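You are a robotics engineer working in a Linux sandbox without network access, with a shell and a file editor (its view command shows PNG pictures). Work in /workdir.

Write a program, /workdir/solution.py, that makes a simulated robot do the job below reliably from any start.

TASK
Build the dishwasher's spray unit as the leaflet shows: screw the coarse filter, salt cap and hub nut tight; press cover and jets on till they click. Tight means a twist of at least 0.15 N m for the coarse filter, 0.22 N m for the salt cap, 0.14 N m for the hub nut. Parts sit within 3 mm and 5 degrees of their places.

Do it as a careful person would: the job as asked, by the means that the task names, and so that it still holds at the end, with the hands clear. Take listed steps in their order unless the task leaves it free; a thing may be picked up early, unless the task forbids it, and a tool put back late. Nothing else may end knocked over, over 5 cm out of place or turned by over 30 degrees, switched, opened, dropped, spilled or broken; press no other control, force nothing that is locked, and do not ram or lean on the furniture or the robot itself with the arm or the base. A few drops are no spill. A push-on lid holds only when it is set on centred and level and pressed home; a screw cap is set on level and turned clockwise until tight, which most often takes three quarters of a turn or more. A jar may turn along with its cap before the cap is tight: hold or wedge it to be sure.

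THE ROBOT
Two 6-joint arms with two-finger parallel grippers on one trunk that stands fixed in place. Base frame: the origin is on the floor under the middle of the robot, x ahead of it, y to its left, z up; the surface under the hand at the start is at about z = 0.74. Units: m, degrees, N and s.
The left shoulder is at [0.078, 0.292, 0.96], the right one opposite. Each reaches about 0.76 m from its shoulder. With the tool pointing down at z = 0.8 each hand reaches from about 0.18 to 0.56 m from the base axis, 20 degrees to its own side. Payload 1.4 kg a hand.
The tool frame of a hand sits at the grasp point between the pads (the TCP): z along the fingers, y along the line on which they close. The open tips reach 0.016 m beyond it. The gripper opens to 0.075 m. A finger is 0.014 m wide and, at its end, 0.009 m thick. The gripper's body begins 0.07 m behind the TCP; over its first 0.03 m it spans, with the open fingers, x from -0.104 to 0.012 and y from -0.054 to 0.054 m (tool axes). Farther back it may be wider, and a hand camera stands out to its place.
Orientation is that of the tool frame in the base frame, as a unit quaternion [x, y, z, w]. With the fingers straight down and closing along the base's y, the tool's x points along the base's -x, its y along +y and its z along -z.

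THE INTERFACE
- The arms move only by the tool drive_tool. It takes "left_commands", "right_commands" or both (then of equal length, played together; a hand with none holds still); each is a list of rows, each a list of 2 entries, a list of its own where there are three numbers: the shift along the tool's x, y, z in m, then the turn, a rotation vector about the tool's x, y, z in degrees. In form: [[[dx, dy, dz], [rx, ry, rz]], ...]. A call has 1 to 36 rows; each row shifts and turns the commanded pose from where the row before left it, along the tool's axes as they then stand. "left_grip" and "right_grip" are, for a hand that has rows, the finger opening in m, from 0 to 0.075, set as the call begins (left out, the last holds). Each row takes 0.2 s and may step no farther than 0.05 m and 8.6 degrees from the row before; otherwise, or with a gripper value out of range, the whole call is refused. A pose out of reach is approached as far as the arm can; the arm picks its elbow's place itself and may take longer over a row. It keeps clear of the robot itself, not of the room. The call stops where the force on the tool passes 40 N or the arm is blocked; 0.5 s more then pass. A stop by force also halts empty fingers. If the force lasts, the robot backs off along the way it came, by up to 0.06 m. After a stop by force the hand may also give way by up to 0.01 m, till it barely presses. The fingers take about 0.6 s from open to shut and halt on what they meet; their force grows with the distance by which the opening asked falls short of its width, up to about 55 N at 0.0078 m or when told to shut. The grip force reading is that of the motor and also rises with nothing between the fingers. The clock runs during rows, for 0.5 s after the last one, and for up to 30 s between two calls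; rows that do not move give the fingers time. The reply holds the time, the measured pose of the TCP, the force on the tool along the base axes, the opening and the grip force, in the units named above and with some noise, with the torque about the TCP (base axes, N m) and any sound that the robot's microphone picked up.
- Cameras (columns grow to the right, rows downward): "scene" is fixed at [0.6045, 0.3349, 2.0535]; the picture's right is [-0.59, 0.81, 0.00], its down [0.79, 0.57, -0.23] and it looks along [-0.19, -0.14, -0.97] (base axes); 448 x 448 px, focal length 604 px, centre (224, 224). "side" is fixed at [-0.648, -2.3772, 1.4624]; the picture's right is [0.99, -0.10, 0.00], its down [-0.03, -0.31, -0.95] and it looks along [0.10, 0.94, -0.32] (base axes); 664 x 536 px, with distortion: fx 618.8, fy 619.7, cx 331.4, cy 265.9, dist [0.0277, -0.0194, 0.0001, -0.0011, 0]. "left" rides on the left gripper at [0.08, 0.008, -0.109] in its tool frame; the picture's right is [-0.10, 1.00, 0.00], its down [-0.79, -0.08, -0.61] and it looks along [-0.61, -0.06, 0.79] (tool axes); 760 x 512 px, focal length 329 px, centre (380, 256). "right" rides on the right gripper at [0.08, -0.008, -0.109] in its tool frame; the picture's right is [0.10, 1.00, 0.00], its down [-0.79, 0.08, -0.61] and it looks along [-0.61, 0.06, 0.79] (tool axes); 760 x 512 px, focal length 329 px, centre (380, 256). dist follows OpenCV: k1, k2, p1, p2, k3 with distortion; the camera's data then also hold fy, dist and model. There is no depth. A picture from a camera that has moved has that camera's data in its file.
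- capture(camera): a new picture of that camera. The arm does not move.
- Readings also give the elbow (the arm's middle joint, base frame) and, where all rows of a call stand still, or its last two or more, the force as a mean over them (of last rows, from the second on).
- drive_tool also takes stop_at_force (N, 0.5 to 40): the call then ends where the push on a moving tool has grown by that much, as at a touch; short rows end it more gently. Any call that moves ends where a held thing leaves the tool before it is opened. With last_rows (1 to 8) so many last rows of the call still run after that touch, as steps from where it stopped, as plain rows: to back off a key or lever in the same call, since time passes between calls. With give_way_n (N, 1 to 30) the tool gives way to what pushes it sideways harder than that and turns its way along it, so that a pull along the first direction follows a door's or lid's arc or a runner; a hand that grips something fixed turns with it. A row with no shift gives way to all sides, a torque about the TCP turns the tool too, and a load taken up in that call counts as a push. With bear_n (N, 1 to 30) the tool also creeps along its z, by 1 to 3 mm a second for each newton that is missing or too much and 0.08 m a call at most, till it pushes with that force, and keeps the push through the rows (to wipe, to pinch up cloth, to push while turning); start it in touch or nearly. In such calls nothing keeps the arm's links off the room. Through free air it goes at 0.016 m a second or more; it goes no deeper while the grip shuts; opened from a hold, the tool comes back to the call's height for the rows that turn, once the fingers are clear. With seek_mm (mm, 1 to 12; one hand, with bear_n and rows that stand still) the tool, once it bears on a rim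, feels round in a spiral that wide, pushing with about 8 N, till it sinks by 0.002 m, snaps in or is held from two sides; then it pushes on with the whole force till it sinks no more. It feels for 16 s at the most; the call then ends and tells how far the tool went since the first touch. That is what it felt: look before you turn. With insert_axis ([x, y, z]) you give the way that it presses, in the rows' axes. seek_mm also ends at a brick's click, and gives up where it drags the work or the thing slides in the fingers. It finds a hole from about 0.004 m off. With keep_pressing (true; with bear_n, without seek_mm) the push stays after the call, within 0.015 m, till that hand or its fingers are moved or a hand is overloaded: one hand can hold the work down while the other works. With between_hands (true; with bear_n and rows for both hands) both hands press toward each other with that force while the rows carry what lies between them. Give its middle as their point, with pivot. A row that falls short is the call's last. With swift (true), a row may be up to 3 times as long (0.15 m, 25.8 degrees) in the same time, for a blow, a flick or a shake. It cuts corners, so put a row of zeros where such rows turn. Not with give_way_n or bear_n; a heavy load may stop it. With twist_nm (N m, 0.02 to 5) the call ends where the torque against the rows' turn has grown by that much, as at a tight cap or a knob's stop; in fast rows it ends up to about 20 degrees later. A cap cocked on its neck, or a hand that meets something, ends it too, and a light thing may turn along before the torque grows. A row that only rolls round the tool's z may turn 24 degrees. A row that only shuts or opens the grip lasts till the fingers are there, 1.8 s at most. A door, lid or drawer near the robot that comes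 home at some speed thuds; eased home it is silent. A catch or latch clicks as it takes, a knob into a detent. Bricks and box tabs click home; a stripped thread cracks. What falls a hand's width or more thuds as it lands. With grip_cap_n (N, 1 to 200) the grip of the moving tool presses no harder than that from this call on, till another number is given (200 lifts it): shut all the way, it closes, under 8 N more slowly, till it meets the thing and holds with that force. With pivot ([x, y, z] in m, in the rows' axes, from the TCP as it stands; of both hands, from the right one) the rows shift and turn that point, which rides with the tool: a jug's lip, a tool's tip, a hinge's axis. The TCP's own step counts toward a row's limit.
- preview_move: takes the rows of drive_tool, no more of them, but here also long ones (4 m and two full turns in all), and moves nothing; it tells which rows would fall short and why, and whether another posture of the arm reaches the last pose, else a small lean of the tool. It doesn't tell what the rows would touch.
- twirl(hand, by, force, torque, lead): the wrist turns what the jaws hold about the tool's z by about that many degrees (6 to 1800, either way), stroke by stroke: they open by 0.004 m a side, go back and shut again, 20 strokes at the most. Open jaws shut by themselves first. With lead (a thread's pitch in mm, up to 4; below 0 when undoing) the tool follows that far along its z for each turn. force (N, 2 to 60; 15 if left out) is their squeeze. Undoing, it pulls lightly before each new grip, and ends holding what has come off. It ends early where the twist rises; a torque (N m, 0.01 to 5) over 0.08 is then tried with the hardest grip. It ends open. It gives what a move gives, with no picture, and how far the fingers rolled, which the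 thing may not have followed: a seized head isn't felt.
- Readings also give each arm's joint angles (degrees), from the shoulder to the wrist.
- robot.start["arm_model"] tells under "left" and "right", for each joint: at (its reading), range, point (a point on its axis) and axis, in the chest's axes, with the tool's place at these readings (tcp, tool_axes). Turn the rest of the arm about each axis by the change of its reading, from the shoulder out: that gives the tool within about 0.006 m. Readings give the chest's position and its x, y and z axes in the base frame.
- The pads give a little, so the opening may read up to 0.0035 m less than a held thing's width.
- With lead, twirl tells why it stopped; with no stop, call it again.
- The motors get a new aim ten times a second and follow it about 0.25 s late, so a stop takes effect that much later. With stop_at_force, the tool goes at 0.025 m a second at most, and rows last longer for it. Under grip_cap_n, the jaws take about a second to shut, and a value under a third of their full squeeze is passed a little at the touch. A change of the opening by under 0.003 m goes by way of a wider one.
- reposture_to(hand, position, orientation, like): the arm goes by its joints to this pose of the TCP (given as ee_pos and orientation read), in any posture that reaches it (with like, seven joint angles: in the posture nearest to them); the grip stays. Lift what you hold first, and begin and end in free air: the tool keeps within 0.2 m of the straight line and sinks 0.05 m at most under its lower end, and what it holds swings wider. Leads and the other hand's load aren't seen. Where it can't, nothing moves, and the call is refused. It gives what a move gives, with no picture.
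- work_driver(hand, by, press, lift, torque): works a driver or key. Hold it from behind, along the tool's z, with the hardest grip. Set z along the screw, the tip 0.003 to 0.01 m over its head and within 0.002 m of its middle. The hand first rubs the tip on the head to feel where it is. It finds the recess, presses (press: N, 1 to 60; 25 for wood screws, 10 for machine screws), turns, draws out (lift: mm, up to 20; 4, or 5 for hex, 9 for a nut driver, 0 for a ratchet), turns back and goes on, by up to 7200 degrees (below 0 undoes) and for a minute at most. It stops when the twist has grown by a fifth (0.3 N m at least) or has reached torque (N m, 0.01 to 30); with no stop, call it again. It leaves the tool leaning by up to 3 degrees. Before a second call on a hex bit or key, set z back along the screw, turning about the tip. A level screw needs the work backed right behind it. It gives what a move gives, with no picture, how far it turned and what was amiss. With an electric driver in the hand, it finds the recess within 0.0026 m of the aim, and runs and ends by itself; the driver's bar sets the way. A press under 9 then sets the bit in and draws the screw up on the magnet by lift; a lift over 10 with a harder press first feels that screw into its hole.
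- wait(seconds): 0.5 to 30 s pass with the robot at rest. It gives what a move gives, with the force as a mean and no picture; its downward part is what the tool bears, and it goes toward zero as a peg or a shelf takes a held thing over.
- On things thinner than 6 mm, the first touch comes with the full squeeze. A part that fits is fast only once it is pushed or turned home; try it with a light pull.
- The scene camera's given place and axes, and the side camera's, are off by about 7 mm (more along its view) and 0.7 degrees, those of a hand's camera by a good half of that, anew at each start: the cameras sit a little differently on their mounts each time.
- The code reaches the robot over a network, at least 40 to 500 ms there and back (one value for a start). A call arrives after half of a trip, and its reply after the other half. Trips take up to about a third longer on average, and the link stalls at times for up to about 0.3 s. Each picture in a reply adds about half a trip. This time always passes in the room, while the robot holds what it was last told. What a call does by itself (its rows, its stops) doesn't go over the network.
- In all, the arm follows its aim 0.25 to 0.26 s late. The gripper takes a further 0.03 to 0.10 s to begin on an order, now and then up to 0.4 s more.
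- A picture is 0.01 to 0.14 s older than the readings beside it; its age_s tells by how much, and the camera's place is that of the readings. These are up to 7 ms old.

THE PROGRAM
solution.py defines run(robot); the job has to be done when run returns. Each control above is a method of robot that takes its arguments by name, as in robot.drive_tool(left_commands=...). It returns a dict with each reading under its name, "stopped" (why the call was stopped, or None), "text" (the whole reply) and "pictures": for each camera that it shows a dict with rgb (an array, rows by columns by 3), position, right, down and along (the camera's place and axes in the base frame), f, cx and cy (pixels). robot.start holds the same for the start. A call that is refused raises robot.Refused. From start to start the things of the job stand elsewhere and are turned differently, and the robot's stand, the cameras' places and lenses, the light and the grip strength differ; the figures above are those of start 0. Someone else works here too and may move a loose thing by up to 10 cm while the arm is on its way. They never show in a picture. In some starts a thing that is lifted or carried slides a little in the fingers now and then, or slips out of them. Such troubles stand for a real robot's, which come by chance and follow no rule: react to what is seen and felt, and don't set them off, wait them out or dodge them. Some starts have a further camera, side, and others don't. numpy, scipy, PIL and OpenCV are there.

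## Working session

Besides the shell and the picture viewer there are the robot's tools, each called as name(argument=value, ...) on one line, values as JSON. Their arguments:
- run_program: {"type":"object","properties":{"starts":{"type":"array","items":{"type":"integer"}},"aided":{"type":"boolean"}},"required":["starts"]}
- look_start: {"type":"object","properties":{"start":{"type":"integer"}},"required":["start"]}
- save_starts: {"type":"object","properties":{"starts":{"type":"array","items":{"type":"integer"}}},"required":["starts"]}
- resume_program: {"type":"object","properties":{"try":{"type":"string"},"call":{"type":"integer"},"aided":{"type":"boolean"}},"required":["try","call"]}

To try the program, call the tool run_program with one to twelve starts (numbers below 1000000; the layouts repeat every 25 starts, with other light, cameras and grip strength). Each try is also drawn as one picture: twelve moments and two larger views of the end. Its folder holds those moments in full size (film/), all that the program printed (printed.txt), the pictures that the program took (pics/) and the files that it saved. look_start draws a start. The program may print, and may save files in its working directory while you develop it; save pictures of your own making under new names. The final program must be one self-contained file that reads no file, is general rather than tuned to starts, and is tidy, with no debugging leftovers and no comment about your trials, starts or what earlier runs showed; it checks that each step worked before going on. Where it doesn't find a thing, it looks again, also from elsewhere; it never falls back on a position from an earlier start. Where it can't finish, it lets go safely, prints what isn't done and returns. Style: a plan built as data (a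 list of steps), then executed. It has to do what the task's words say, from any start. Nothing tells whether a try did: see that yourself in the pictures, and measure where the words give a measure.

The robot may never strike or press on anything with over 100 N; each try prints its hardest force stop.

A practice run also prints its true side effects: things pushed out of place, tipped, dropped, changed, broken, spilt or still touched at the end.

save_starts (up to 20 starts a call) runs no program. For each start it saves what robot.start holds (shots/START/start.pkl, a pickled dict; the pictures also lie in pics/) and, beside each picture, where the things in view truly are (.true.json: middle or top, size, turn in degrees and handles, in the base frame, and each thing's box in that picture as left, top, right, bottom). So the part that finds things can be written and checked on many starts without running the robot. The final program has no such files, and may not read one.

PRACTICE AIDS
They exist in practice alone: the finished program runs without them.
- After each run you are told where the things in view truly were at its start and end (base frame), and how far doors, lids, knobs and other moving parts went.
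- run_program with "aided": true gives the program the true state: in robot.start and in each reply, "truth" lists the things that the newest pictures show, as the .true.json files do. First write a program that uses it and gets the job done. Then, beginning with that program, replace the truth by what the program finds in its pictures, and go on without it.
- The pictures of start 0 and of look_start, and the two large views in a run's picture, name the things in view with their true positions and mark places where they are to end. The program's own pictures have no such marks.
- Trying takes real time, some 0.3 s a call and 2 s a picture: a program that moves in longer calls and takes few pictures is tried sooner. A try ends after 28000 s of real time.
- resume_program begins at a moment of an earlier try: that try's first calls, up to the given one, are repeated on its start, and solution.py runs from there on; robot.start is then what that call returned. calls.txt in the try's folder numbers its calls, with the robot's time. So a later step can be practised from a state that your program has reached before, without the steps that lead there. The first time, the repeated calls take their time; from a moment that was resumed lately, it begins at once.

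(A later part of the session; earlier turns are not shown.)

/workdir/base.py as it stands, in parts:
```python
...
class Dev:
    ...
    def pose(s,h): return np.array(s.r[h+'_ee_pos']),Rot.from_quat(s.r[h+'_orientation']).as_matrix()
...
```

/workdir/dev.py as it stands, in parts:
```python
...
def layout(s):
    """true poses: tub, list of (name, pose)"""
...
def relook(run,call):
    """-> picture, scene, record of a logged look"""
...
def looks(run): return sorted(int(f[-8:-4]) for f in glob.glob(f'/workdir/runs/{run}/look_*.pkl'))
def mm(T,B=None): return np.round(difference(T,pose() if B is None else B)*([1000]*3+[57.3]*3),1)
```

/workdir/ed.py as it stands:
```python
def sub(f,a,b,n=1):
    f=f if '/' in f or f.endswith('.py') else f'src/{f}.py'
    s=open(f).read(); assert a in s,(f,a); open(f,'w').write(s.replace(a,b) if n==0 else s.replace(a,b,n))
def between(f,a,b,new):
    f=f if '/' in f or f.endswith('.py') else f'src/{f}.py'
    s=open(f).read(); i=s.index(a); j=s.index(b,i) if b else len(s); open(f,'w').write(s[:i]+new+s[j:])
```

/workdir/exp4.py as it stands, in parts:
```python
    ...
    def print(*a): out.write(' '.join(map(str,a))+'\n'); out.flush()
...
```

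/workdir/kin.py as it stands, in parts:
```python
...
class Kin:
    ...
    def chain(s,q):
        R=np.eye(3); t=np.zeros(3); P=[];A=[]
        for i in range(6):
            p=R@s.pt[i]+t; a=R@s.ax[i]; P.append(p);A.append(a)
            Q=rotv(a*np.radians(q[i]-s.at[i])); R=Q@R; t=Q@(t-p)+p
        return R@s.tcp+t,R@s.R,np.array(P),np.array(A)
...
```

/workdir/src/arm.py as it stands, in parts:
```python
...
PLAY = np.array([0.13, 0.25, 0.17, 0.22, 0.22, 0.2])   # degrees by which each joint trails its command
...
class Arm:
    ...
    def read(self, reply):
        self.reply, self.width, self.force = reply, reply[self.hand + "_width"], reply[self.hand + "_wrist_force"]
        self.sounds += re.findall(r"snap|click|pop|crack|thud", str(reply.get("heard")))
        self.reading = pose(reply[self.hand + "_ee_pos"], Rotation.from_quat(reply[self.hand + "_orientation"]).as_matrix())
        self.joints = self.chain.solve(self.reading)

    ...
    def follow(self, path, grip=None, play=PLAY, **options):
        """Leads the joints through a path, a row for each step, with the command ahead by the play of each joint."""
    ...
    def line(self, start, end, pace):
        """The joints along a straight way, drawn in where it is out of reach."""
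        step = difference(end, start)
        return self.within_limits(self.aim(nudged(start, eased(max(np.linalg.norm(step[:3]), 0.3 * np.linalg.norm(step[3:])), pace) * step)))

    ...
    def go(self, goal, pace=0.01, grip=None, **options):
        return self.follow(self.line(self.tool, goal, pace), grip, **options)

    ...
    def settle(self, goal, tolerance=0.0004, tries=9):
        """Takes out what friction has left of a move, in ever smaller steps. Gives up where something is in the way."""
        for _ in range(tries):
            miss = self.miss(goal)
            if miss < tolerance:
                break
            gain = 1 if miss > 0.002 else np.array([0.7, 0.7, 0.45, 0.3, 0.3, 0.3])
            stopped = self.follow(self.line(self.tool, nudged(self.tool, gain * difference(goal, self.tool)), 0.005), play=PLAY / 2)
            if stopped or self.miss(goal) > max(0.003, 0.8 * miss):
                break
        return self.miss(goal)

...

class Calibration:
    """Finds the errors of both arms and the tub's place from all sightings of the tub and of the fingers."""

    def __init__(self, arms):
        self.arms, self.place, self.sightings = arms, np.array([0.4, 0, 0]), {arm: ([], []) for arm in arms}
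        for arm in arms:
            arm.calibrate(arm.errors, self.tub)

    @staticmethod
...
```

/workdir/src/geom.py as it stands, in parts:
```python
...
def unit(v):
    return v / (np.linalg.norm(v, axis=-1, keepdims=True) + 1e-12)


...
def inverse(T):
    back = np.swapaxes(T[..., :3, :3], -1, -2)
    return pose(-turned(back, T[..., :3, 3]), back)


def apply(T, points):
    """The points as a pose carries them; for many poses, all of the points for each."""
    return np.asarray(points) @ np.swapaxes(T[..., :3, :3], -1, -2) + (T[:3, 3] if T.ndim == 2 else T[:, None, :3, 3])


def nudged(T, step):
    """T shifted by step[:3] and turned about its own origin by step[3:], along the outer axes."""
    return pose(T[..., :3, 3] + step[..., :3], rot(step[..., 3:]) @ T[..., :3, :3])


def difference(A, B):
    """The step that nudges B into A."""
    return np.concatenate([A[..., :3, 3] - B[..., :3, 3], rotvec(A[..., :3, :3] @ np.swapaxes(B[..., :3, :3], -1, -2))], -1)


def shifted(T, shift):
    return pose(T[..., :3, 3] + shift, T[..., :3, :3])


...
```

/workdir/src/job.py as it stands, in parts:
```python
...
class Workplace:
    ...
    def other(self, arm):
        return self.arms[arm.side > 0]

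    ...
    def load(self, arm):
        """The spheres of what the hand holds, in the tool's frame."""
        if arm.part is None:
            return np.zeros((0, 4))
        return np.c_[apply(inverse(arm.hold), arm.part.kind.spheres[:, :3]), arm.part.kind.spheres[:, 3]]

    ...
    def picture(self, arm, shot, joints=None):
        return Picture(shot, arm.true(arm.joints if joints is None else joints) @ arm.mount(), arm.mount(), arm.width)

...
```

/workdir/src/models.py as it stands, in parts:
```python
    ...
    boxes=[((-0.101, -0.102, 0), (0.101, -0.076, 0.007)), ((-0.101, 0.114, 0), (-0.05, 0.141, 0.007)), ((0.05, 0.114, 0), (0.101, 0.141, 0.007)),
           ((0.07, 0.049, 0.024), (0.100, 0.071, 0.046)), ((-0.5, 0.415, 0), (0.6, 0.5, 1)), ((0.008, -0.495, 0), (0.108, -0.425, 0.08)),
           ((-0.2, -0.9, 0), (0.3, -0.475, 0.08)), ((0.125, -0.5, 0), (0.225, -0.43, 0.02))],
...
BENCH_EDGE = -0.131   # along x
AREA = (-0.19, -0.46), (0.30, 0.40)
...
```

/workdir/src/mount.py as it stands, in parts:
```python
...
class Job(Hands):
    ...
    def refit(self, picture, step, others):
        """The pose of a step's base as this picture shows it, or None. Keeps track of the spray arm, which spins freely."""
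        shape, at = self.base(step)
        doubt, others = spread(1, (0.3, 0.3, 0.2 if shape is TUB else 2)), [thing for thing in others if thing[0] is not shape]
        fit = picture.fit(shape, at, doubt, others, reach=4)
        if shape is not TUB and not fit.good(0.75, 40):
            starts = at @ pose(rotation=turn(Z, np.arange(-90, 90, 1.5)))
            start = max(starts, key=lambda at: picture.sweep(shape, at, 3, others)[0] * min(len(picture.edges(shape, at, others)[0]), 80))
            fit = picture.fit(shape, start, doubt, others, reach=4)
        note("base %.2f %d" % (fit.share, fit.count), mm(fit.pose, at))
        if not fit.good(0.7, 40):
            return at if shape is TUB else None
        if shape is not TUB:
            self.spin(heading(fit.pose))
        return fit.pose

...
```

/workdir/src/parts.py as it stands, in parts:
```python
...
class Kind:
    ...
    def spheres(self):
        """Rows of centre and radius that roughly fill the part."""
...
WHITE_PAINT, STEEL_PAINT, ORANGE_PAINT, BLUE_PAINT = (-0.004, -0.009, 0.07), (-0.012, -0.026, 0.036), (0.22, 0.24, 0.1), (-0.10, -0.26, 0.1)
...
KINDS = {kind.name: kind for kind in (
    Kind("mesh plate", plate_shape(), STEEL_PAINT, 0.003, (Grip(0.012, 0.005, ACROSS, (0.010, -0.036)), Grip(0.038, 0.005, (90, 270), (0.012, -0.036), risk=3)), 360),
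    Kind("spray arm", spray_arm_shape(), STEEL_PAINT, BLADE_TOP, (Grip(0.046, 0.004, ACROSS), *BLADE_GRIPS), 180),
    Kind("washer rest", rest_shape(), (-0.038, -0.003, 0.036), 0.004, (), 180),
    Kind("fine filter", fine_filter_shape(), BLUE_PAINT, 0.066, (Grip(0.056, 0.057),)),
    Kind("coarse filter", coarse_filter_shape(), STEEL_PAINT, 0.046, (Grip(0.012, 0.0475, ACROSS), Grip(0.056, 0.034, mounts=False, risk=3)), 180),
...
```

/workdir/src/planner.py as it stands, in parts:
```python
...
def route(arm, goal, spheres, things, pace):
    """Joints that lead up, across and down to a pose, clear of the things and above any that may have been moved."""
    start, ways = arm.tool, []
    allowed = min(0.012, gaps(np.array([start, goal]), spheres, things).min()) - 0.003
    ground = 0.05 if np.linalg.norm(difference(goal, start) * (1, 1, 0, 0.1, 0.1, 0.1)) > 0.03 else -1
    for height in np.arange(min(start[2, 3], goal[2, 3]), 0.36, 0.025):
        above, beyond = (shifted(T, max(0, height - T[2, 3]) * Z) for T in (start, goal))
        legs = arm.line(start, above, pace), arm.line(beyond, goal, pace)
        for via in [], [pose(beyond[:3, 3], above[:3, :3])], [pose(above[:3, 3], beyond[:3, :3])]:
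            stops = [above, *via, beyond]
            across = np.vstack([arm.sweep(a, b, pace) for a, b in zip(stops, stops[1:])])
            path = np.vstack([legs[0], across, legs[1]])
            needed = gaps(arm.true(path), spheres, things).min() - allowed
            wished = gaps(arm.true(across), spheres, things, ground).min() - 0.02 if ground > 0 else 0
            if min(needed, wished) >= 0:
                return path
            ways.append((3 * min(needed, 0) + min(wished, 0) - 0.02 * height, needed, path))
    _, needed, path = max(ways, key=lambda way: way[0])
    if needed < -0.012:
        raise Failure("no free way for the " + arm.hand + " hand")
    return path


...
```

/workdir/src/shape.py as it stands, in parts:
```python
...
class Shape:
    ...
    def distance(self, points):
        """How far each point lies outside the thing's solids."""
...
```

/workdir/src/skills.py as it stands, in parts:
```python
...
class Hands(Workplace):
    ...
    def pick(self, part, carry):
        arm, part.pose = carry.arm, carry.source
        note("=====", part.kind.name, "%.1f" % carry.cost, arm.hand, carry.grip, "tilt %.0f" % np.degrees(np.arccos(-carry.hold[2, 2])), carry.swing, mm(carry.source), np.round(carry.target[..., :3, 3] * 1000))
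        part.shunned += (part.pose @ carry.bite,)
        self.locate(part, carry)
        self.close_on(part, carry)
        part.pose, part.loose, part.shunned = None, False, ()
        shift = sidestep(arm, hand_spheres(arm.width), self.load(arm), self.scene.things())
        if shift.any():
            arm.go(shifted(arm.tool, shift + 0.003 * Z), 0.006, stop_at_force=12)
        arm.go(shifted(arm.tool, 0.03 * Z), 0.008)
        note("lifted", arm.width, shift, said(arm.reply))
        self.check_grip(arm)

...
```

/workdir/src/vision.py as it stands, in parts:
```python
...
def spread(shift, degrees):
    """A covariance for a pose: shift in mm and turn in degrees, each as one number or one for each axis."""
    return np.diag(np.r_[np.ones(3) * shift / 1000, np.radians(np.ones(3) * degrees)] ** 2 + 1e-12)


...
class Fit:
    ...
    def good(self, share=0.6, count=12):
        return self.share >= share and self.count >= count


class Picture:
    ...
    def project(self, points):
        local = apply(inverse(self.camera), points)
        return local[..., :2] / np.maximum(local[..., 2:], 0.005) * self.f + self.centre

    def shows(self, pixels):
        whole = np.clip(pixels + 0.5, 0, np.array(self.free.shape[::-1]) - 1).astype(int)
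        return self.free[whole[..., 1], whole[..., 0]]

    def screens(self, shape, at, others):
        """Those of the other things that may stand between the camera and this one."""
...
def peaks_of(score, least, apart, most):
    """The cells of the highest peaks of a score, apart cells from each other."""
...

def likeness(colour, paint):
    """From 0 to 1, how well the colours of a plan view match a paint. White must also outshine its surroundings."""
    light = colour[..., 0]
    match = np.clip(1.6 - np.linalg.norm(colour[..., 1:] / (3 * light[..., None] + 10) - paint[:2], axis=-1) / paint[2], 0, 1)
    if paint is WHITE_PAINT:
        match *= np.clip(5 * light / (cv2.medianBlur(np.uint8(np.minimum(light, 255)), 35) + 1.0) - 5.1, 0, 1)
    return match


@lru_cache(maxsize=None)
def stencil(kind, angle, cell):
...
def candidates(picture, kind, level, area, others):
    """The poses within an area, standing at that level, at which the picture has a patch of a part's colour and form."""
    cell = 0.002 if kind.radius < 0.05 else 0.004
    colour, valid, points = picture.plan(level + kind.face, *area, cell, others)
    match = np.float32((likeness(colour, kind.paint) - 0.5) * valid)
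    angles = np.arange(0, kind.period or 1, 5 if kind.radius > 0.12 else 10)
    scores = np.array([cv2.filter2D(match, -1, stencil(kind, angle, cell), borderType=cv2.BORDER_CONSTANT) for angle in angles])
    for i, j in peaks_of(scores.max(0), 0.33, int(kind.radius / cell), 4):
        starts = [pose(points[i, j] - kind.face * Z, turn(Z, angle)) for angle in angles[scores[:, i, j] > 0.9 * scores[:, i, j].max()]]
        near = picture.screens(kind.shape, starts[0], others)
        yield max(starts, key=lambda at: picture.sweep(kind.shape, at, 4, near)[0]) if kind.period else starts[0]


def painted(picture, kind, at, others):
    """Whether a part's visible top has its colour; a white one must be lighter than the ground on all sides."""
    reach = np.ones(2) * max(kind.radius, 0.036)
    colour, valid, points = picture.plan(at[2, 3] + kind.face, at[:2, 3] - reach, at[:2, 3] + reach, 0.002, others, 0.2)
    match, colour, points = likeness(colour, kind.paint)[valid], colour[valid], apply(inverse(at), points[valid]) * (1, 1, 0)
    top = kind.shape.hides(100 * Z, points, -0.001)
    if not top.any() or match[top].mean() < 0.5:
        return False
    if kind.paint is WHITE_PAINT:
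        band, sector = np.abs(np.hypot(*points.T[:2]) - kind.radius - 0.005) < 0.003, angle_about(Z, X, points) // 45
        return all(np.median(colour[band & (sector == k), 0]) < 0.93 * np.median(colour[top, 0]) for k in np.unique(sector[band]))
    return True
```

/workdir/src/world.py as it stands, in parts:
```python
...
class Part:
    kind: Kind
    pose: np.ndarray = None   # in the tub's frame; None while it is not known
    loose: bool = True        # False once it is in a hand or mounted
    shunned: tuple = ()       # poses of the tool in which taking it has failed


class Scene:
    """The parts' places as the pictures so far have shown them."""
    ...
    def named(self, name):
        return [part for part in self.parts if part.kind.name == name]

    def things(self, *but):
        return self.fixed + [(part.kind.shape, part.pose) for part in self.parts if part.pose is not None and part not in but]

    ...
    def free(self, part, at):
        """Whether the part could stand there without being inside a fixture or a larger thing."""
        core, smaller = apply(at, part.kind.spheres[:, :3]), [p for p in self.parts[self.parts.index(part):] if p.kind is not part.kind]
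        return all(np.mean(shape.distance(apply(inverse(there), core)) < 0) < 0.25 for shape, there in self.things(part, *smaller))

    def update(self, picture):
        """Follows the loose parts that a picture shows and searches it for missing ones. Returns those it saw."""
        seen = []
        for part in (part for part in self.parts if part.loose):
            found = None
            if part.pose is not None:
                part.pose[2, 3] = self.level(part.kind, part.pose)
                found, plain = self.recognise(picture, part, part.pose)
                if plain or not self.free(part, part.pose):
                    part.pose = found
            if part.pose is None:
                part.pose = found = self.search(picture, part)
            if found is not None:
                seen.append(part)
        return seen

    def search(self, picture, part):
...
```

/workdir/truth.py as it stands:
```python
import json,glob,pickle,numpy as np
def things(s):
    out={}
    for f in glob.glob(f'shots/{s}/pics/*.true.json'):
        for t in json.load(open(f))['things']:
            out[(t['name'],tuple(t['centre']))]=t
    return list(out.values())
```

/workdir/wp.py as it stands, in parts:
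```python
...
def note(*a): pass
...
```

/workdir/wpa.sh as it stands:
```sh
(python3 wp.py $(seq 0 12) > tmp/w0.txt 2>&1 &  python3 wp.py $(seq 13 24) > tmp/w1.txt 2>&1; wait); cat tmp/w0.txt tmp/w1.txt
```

View /workdir/tmp/a.png

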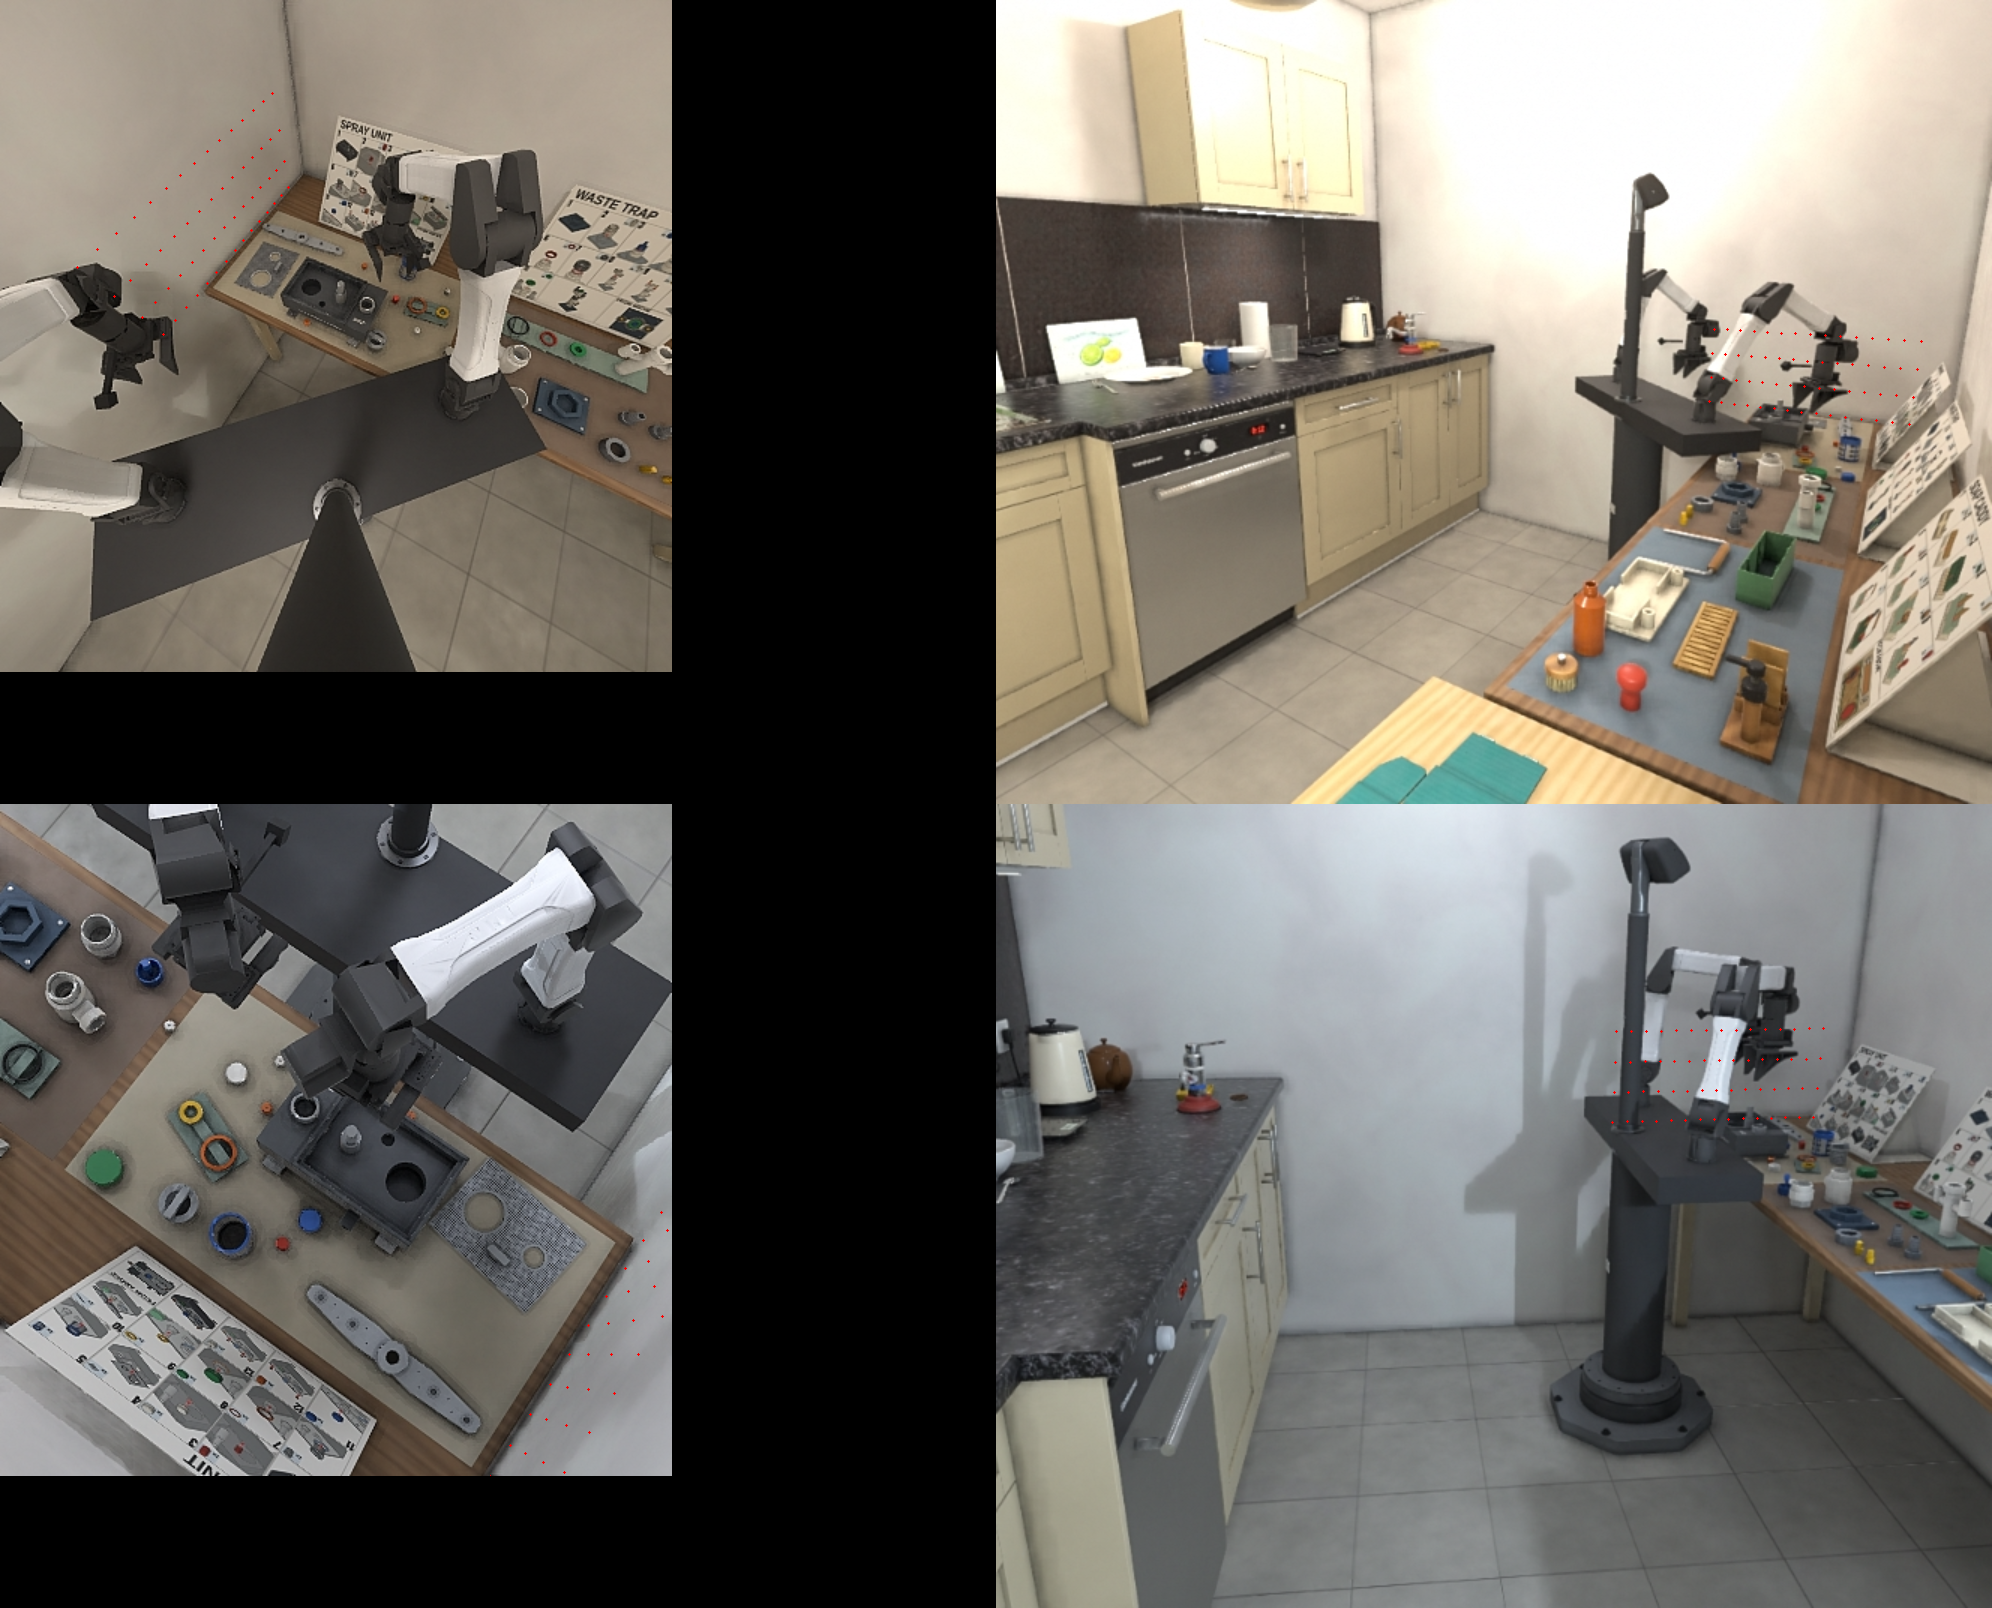

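```bash
cd /workdir; cat ed.py; cat > tmp/e.py <<'E'
from ed import *
sub('models','((-0.5, 0.415, 0), (0.6, 0.5, 1))','((-1, 0.402, 0), (0.6, 0.5, 1))')
# route
sub('planner','''    for height in np.arange(min(start[2, 3], goal[2, 3]), 0.36, 0.025):
        above, beyond = (shifted(T, max(0, height - T[2, 3]) * Z) for T in (start, goal))
        legs = arm.line(start, above, pace), arm.line(beyond, goal, pace)
        for via in [], [pose(beyond[:3, 3], above[:3, :3])], [pose(above[:3, 3], beyond[:3, :3])]:
''','''    shoulder = apply(arm.stand, arm.chain.points[0]) * (1, 1, 0)
    for height in np.arange(min(start[2, 3], goal[2, 3]), 0.36, 0.025):
        above, beyond = (shifted(T, max(0, height - T[2, 3]) * Z) for T in (start, goal))
        legs, middle = (arm.line(start, above, pace), arm.line(beyond, goal, pace)), shoulder - 0.33 * unit(shoulder) + height * Z
        for via in ([], [pose(beyond[:3, 3], above[:3, :3])], [pose(above[:3, 3], beyond[:3, :3])],
                    [pose(middle, above[:3, :3]), pose(middle, beyond[:3, :3])]):
''')
sub('planner',"ways.append((3 * min(needed, 0) + min(wished, 0) - 0.02 * height, needed, path))","ways.append((3 * min(needed, 0) + min(wished, 0) - 0.02 * height - 0.001 * len(via), needed, path))")
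sub('skills',"part.pose, part.loose, part.shunned = None, False, ()","part.pose, part.loose = None, False")
sub('world',"# poses of the tool in which taking it has failed","# poses of the tool in which it has been tried")
sub('mount',"not fit.good(0.75, 40)","not fit.good(0.75, 26)")
sub('mount',"not fit.good(0.7, 40)","not fit.good(0.7, 40) and not fit.good(0.8, 26)")
between('arm','''        for _ in range(tries):
            miss = self.miss(goal)''','class Calibration','''        strained = 0
        for _ in range(tries):
            miss = self.miss(goal)
            if miss < tolerance:
                break
            gain = 1 if miss > 0.002 else np.array([0.7, 0.7, 0.45, 0.3, 0.3, 0.3])
            stopped = self.follow(self.line(self.tool, nudged(self.tool, gain * difference(goal, self.tool)), 0.005), play=PLAY / 2)
            strained = strained + miss if self.miss(goal) > max(0.003, 0.8 * miss) else 0
            if stopped or strained > 0.008:
                break
        return self.miss(goal)

    def approach(self, goal, pace, force, tolerance, grip=None):
        """Goes to a pose among things. Returns whether it got there. Friction stops it too, but then the next try gets farther."""
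        stalls = 0
        for more in 0, 3, 3, 4, 5, 5:
            before = self.miss(goal)
            stopped = self.go(goal, pace, grip, stop_at_force=force + more)
            if more or stopped: note("approach", bool(stopped), mm(self.tool, goal), self.force)
            if self.miss(goal) < (0.003 if stopped else 0.005):
                return self.settle(goal, tolerance, 9 if tolerance < 0.001 else 5) < 0.003
            stalls += self.miss(goal) > before - 0.001
            if stalls > 1:
                break
        return False


''')
# white parts at the bench's edge
between('vision','def likeness','@lru_cache','''def likeness(picture, colour, points, paint):
    """From 0 to 1, how well a plan view matches a paint; white must also outshine the bench around it. Also which cells have the bench behind them."""
    light, eye = colour[..., 0], picture.camera[:3, 3]
    backed = eye[0] + (points[..., 0] - eye[0]) * eye[2] / (eye[2] - points[..., 2]) > BENCH_EDGE
    match = np.clip(1.6 - np.linalg.norm(colour[..., 1:] / (3 * light[..., None] + 10) - paint[:2], axis=-1) / paint[2], 0, 1)
    if paint is WHITE_PAINT and backed.any():
        ground = np.where(backed, light, np.median(light[backed]))
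        match *= np.clip(5 * light / (cv2.medianBlur(np.uint8(np.minimum(ground, 255)), 35) + 1.0) - 5.1, 0, 1)
    return match, backed


''')
sub('vision',"np.float32((likeness(colour, kind.paint) - 0.5) * valid)","np.float32((likeness(picture, colour, points, kind.paint)[0] - 0.5) * valid)")
sub('vision',"peaks_of(scores.max(0), 0.33, int(kind.radius / cell), 4)","peaks_of(scores.max(0) * (points[..., 0] > BENCH_EDGE), 0.33, int(kind.radius / cell), 6)")
sub('vision',"    match, colour, points = likeness(colour, kind.paint)[valid], colour[valid], apply(inverse(at), points[valid]) * (1, 1, 0)\n",
"""    match, backed = (values[valid] for values in likeness(picture, colour, points, kind.paint))
    colour, points = colour[valid], apply(inverse(at), points[valid]) * (1, 1, 0)
""")
sub('vision',"band, sector = np.abs(np.hypot(*points.T[:2]) - kind.radius - 0.005) < 0.003, angle_about","band, sector = backed & (np.abs(np.hypot(*points.T[:2]) - kind.radius - 0.005) < 0.003), angle_about")
sub('vision',"a white one must be lighter than the ground on all sides","a white one must be lighter than the bench on all sides")
# phantoms
sub('world','''        core, smaller = apply(at, part.kind.spheres[:, :3]), [p for p in self.parts[self.parts.index(part):] if p.kind is not part.kind]
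''','''        core = apply(at, part.kind.spheres[:, :3] * (1, 1, 0.1 if part.kind.radius > 0.05 else 1))
        smaller = [other for other in self.parts[self.parts.index(part):] if other.kind is not part.kind]
''')
sub('world','''                if plain or not self.free(part, part.pose):
                    part.pose = found
''','''                part.pose = found if plain else part.pose
            if part.pose is not None and not self.free(part, part.pose):
                part.pose = found = None
''')
E
PYTHONPATH=. python3 tmp/e.py; grep -n "note" dev.py | head -3; cat > an49.py <<'E'
from wp import *
run='036_start110'; k=KINDS['pump cover']; T=pose((-.116,-.261,0)); res=[]
for c in looks(run)[:45]:
    pic,S,d=relook(run,c); u=pic.project(T[:3,3])
    part=S.named('pump cover')[0]; others=S.things(part); got=S.search(pic,part)
    if not pic.shows(u[None])[0]:
        if got is not None: print(c,'FALSE',mm(got))
        continue
    fit=pic.fit(k.shape,T,spread((8,8,0),0),pic.screens(k.shape,T,others),reach=9)
    cand=[mm(a)[:2].tolist() for a in candidates(pic,k,0,AREA,S.fixed[:1])]
    print(c,d['hand'],np.round(u),'%.2f %d'%(fit.share,fit.count),'painted',painted(pic,k,fit.pose,others),'steep %.2f'%unit(pic.camera[:3,3]-T[:3,3])[2],cand,got if got is None else mm(got)[:2])
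E
python3 an49.py; ls *.py | tr '\n' ' '
```

```text
def sub(f,a,b,n=1):
    f=f if '/' in f or f.endswith('.py') else f'src/{f}.py'
    s=open(f).read(); assert a in s,(f,a); open(f,'w').write(s.replace(a,b) if n==0 else s.replace(a,b,n))
def between(f,a,b,new):
    f=f if '/' in f or f.endswith('.py') else f'src/{f}.py'
    s=open(f).read(); i=s.index(a); j=s.index(b,i) if b else len(s); open(f,'w').write(s[:i]+new+s[j:])
4 right [487.  10.] 0.92 36 painted True steep 0.96 [[238.0, -314.0], [286.0, -430.0], [82.0, -434.0], [64.0, -432.0], [-116.0, -262.0], [2.0, -316.0]] [-116.2 -261.6]
8 left [353. 302.] 0.82 54 painted True steep 0.69 [[240.0, -302.0], [-116.0, -266.0], [-2.0, -196.0], [-66.0, -302.0], [284.0, -434.0], [34.0, -302.0]] [-116.8 -265.8]
14 left [145. 221.] 0.79 52 painted True steep 0.70 [[-114.0, -262.0], [236.0, -212.0], [198.0, -194.0], [-68.0, -296.0], [-52.0, -296.0], [-72.0, -350.0]] [-116.6 -261.8]
21 FALSE [-20.  255.3  -0.   -0.    0.   -0. ]
31 right [74.  2.] 0.69 27 painted True steep 0.76 [[240.0, -310.0], [148.0, -314.0], [12.0, -310.0], [-64.0, -308.0], [150.0, -446.0], [288.0, -428.0]] None
47 left [442. 154.] 1.00 66 painted True steep 0.92 [[-116.0, -262.0], [-70.0, -308.0], [-50.0, -308.0], [-62.0, -232.0], [-68.0, -168.0], [-70.0, -364.0]] [-116.6 -262. ]
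76 left [416. 127.] 0.89 59 painted True steep 0.85 [[-70.0, -306.0], [-54.0, -306.0], [-72.0, -362.0], [-74.0, -158.0]] None
88 right [482. 238.] 0.69 24 painted True steep 0.78 [[12.0, -310.0], [-64.0, -310.0], [-2.0, -194.0], [-48.0, -310.0], [118.0, -6.0], [134.0, -6.0]] None
108 left [213. 303.] 0.82 33 painted True steep 0.45 [[-76.0, 162.0], [144.0, -86.0], [194.0, 192.0], [-94.0, -152.0], [-76.0, -70.0], [-76.0, 122.0]] None
115 right [565. 118.] 0.76 50 painted True steep 0.78 [[-116.0, -262.0], [-2.0, -194.0], [-72.0, -312.0], [140.0, 130.0], [118.0, 2.0], [188.0, 98.0]] [-114.9 -261.1]
118 right [563. 116.] 1.00 66 painted True steep 0.81 [[-114.0, -264.0], [104.0, -436.0], [-74.0, -320.0], [-56.0, -320.0], [74.0, -432.0], [-30.0, -144.0]] [-114.8 -262.3]
169 right [565. 292.] 0.79 52 painted True steep 0.63 [[-62.0, -308.0], [-114.0, -262.0], [78.0, 198.0], [132.0, -14.0], [-6.0, -196.0], [-38.0, -130.0]] [-116.4 -261.8]
172 right [512. 166.] 0.89 59 painted True steep 0.86 [[-114.0, -262.0], [-70.0, -304.0], [-68.0, -152.0], [-58.0, -126.0], [-12.0, -308.0]] [-115.5 -261.8]
an1.py an10.py an11.py an12.py an13.py an14.py an15.py an16.py an17.py an18.py an19.py an2.py an20.py an21.py an22.py an23.py an24.py an25.py an26.py an27.py an28.py an29.py an3.py an30.py an31.py an32.py an33.py an34.py an35.py an36.py an37.py an38.py an39.py an4.py an40.py an41.py an42.py an43.py an44.py an45.py an46.py an47.py an48.py an49.py an5.py an50.py an51.py an6.py an7.py an8.py an9.py ba0.py ba1.py base.py cal0.py dev.py ed.py exp1.py exp10.py exp11.py exp12.py exp13.py exp14.py exp15.py exp2.py exp3.py exp4.py exp5.py exp6.py exp7.py exp8.py exp9.py grip0.py grip1.py hgt.py ins.py kin.py mont.py mv.py ov.py pos.py refine.py shape_old.py solution.py stat1.py stat2.py stiff0.py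 t_arm.py t_tub.py truth.py wp.py 
```

```bash
cd /workdir; cat > tmp/e.py <<'E'
from ed import *
between('world','''        core = apply(at, part.kind.spheres''','    def update','''        cores = [apply(at, part.kind.spheres[:, :3] * (1, 1, flat)) for flat in (1, 0.1)]
        smaller = [other for other in self.parts[self.parts.index(part):] if other.kind is not part.kind]
        return all(np.mean(shape.distance(apply(inverse(there), core)) < 0) < 0.25 for shape, there in self.things(part, *smaller) for core in cores)

''')
sub('world',"without being inside a fixture or a larger thing","without being in or on a fixture or a larger thing")
E
PYTHONPATH=. python3 tmp/e.py; cat > vt.py <<'E'
# survey regression: vt.py run...
from wp import *
import re
for run in sys.argv[1:]:
    run=os.path.basename(run); s=int(run.split('start')[1]); tub,parts=layout(s%25)
    first=int(re.search(r'\[(\d+) \d+s\] =====',open(f'runs/{run}/notes.txt').read()).group(1))
    L=[c for c in looks(run) if c<=first][2:]; S=None; t=time.process_time(); out=[]
    last=pickle.load(open(f'runs/{run}/look_{L[-1]:04d}.pkl','rb'))
    if tub is None: tub=last['tub']
    S=Scene(inverse(last['tub'])); true=[(n,inverse(tub)@T) for n,T in parts]
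    for c in L:
        pic,_,d=relook(run,c)
        for p in S.update(pic):
            e=min([np.linalg.norm((p.pose-T)[:2,3]) for n,T in true if n==p.kind.name] or [9])
            if e>.02: out.append('%d:%s%s'%(c,p.kind.name,mm(p.pose)[:2]))
    print(run,len(L),'%.0fs'%(time.process_time()-t),'missing',[p.kind.name for p in S.parts if p.pose is None],'false',out,flush=True)
E
(python3 vt.py runs/036_start10* > tmp/v0.txt & python3 vt.py runs/036_start1[12]* >tmp/v1.txt; wait); cat tmp/v0.txt tmp/v1.txt
```

```text
036_start100 6 12s missing [] false []
036_start101 11 19s missing ['washer rest'] false ['8:washer rest[  92.5 -239.4]', '12:washer rest[  93.7 -237.1]', '19:washer rest[ 100.  -238.9]', '28:washer rest[  92.  -232.8]', '39:washer rest[  91.4 -238.7]']
036_start103 6 13s missing [] false ['11:washer rest[  71.4 -184.2]']
036_start104 7 17s missing [] false ['8:washer rest[ -46.3 -302.9]', '8:fine filter[ 203.  -114.8]', '8:pump cover[148.  -38.9]', '8:drain valve[ -72.  -181.2]', '8:orange jet[ -16.2 -197. ]', '8:white jet[-118.9 -251.3]']
036_start105 7 12s missing [] false []
036_start106 7 11s missing [] false []
036_start108 8 20s missing [] false ['8:washer rest[  87.5 -231.1]', '11:washer rest[  90.4 -230.2]', '26:washer rest[  90.1 -227.4]']
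036_start110 30 31s missing [] false ['8:washer rest[  -3.8 -233.9]', '11:washer rest[  -2.1 -228.4]', '21:washer rest[  -1.2 -229.2]', '53:washer rest[  -2.3 -226.3]', '61:washer rest[  -2.7 -226.4]', '88:washer rest[  -6.2 -226.6]', '115:washer rest[  -6.2 -224.9]']
036_start116 29 36s missing [] false ['23:washer rest[ 29.6 322.6]', '27:washer rest[  27.2 -214.9]', '40:washer rest[  31.1 -219. ]', '52:washer rest[  26.  -218.7]', '60:washer rest[  27.1 -217.4]', '86:washer rest[  26.8 -215. ]', '89:washer rest[  30.3 -219.9]', '92:washer rest[  28.  -219.7]', '116:washer rest[  26.7 -219.1]', '124:washer rest[  28.4 -218.7]']
036_start117 5 9s missing [] false ['9:washer rest[ 122.7 -272.4]', '12:washer rest[ 124.9 -270.1]']
036_start120 31 44s missing ['bearing washer'] false ['12:washer rest[  48.  -270.8]', '22:washer rest[  52.8 -270.2]', '31:washer rest[  46.8 -268.7]', '43:washer rest[  50.6 -267. ]', '106:washer rest[  51.4 -267.9]']
036_start122 6 14s missing [] false ['14:white jet[  36.1 -226.5]', '17:white jet[  36.7 -225.6]', '20:white jet[  34.8 -226.6]', '26:white jet[  35.9 -226.4]']
```

```bash
cd /workdir; cp tmp/w0.txt tmp/w0_old.txt; cp tmp/w1.txt tmp/w1_old.txt; time bash wpa.sh; echo; cat tmp/w0_old.txt tmp/w1_old.txt
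```

```text
0 40s mesh:L11 [ >fine:l7 RAKE [-93.  42.] [[-108.0, 43.0], [-111.0, 43.0], [-111.0, 193.0], [-68.0, 218.0]]  ] >coarse:l9t29 salt:R13t20s150 >orange:r10 white:R10
1 19s [ ] coarse:L11t20 salt:R8t10s150 >white:r7
2 23s [ ] >coarse:r6 salt:R10t20 >orange:l7 >white:r7
3 39s >pump:r11 [ >orange:r9 ] >fine:r13t43 >fine:l12t39 >coarse:l19h salt:R7t10s150 >bearing:r14 >spray:l16t34P >hub:r9 >orange:r6 >white:r8
4 52s >mesh:l23W mesh:L14 [ >fine:r8 >fine:l3 RAKE [-97.  55.] [[-111.0, 56.0], [-111.0, 56.0], [-111.0, 191.0], [-68.0, 216.0]]  >fine:l2 RAKE [-106.  -15.] [[-111.0, -15.0], [-111.0, -15.0], [-111.0, -120.0], [-86.0, -163.0]]  ] coarse:L6t10 salt:R6t10s150 >white:r11 >white:r12
5 28s >pump:l21r-15 [ >orange:r41 ] >fine:r12 coarse:L7t10 salt:R6t10s150 hub:L11t20 >white:l10 >white:r7
6 34s mesh:L10 [ >fine:l9 RAKE [-101.   55.] [[-111.0, 55.0], [-111.0, 55.0], [-111.0, 190.0], [-68.0, 215.0]]  ] >coarse:r9 salt:R6t10s150 white:L11
7 23s drain:R11 >pump:l17t34 [ >white:r10 ] >fine:r16t39 coarse:L6t10 salt:R7t10s150 >hub:r7 >orange:r7 >white:r12t34
8 34s >pump:r8 [ >white:l19a3 ] >fine:l10t29 >coarse:r8 salt:L5s150 >bearing:r11 >spray:l14P >hub:r11t29
9 27s [ ] >coarse:r12t34 >salt:r12t29 salt:L4s150 >bearing:r12 >spray:l14P >orange:r10 >white:r7
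10 34s >pump:r18h mesh:L10 [ >fine:l15 RAKE [-127.   39.] [[-112.0, 39.0], [-111.0, 39.0], [-111.0, 204.0], [-68.0, 229.0]]  ] >coarse:r11 salt:R6s70 hub:R6t10 >white:r8
11 26s drain:R11 [ ] >fine:l11t34 >coarse:r12t29 >salt:r14t29 salt:L4s150 >spray:l12P >orange:r10 >white:r7
12 27s drain:R11 >pump:r18t34 >mesh:l13 [ ] >coarse:r9 >salt:r11 salt:L4s150 >spray:l13P >hub:r7 >orange:l13t34 >white:r8
13 29s >mesh:l10 [ >white:l12 ] salt:R10t20 >hub:r7 >orange:l8
14 30s pump:L12 [ ] >coarse:l13t39 >salt:r12t34 salt:L4s150 >hub:r7 >orange:r13 >white:r7
15 29s >pump:l15t34 [ ] fine:L11 >coarse:r9 salt:R8s70 >hub:r8 >orange:r9 >white:r7
16 34s >drain:r17t39 >pump:r22t39h pump:R27t34 [ >salt:l12 ] >fine:l14t43 coarse:L6t10 salt:L5t10 >bearing:r12 >spray:l15t34P >hub:r8 >white:r7
17 34s >mesh:l12 [ ] >fine:l11t34 >coarse:l6 salt:L4s150 >bearing:r11 >spray:l13P >hub:r7 >orange:r13a3
18 25s mesh:L14 [ >orange:l13 ] >coarse:r8 salt:R6s70 hub:R6t10 >white:r8
19 24s >drain:r6 [ ] >coarse:l13t39 salt:R14t20s70 >spray:l14P >white:r7
20 35s >pump:r9 mesh:L14 [ >fine:l8t29 RAKE [ 91. -32.] [[106.0, -32.0], [107.0, -32.0], [122.0, -32.0], [147.0, -32.0]]  ] coarse:L7t10 >salt:r12t34 salt:L4s150 >spray:l13P >hub:r7 white:R15
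21 14s pump:L13 [ ] >salt:r11t29 salt:L4s150
22 35s >pump:r15h >mesh:l43t43 mesh:L32t34W [ ] >coarse:r12 coarse:R6t10 salt:R6s70 >spray:r24t29P TURN180 >orange:r13 TURN360
23 35s >mesh:l13 mesh:L10 [ ] >fine:r12t34 >coarse:r12t34 salt:R5s110 >spray:l13P hub:R8t10 >orange:r15a3 >orange:r11t29 >white:r12 >white:r8
24 18s [ ] salt:L10t20 >hub:r11 >orange:r6 >white:r7

0 28s mesh:L11 [ >fine:l7 RAKE [-93.  42.] [[-108.0, 43.0], [-111.0, 43.0], [-111.0, 193.0], [-68.0, 218.0]]  ] >coarse:l9t29 >salt:r10 salt:L4s150 >orange:r10
1 11s [ ] >coarse:l8 salt:R8t10s150 >white:r8
2 16s [ ] >coarse:r6 >salt:r9 salt:L4s150 >orange:l7
3 31s >pump:r11 [ >orange:r9 ] >fine:r13t43 >fine:l12t39 >coarse:l19h salt:R8t10s150 >bearing:r14 >spray:l16t34P >hub:r9 >orange:r6
4 41s >mesh:l19 mesh:L14 [ >fine:r8 >fine:l3 RAKE [-97.  55.] [[-111.0, 56.0], [-111.0, 56.0], [-111.0, 191.0], [-68.0, 216.0]]  >fine:l2 RAKE [-106.  -15.] [[-111.0, -15.0], [-111.0, -15.0], [-111.0, -120.0], [-86.0, -163.0]]  ] coarse:L6t10 salt:R6t10s150 >white:r12 >white:r12
5 25s >pump:l21r-15 [ >orange:r41 ] >fine:r11 coarse:L7t10 salt:R6t10s150 >hub:r7
6 30s mesh:L10 [ >fine:l9 RAKE [-101.   55.] [[-111.0, 55.0], [-111.0, 55.0], [-111.0, 190.0], [-68.0, 215.0]]  ] >coarse:r9 salt:R6t10s150 >white:r8
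7 22s drain:R11 >pump:l17t39 [ >white:r8 ] >fine:r17t39 coarse:L6t10 salt:R8t10s150 >hub:r7 >orange:r7 >white:r12t34
8 27s >pump:r8 [ >white:l24a3 ] >fine:l10t29 >coarse:r9 salt:L5s150 >bearing:r11 >spray:l14P >hub:r11t29
9 22s [ ] >coarse:r12t34 >salt:r12t29 salt:L4s150 >bearing:r12 >spray:l14P >orange:r10
10 26s >pump:r18h mesh:L10 [ >fine:l15 RAKE [-127.   39.] [[-112.0, 39.0], [-111.0, 39.0], [-111.0, 204.0], [-68.0, 229.0]]  ] >coarse:r10 salt:R6s70 hub:R6t10 >white:r9
11 21s drain:R11 [ ] >fine:l11t34 >coarse:r12t29 >salt:r14t29 salt:L4s150 >spray:l12P >orange:r10 >white:r9
12 26s drain:R11 >pump:r19t34 >mesh:l11 [ ] >coarse:r9 >salt:r11 salt:L4s150 >spray:l13P >hub:r7 >orange:l13t34 >white:r7
13 20s >mesh:l9 [ >white:l12 ] >salt:r7 salt:L4s150 >hub:r7 >orange:l8
14 20s pump:L12 [ ] >coarse:l13t39 >salt:r12t34 salt:L4s150 >hub:r7 >orange:r13 >white:r8
15 22s >pump:l15t34 [ ] fine:L12 >coarse:r9 salt:R8s70 >hub:r8 >orange:r9 >white:r7
16 25s >drain:r17t39 >pump:r23t39h pump:R27t34 [ >salt:l12 ] >fine:l14t43 coarse:L6t10 salt:L5t10 >bearing:r12 >spray:l15t34P >hub:r8
17 27s >mesh:l11 [ ] >fine:l11t34 >coarse:l6 salt:L4s150 >bearing:r11 >spray:l13P >hub:r7 >orange:r13a3
18 22s mesh:L14 [ >orange:l13 ] >coarse:r8 salt:R6s70 hub:R6t10 >white:r8
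19 17s >drain:r6 [ ] >coarse:l12t39 >salt:r12 salt:L4s150 >spray:l14P
20 34s >pump:r9 mesh:L14 [ >fine:l8t29 RAKE [ 91. -32.] [[106.0, -32.0], [107.0, -32.0], [122.0, -32.0], [147.0, -32.0]]  ] coarse:L7t10 >salt:r12t34 salt:L4s150 >spray:l13P >hub:r7 white:R15
21 12s pump:L13 [ ] >salt:r11t29 salt:L4s150 >white:l11
22 30s >pump:r15h >mesh:l19t39 mesh:L31t34W [ ] >coarse:r12 coarse:R6t10 salt:R6s70 >spray:r24t29P >orange:r30 orange:L24t34 FAIL orange jet[174.   4.] >white:r27 white:L24t34 FAIL white jet[ 150. -330.]
23 27s >mesh:l14 mesh:L10 [ ] >fine:r13t34 >coarse:r12t34 salt:R5s110 >spray:l13P hub:R8t10 >orange:r15a3 >orange:r11t29 >white:r12
24 14s [ ] >salt:l8 salt:L4s150 >hub:r11 >orange:r6
real	6m52.488s
user	12m17.634s
sys	0m11.957s
```

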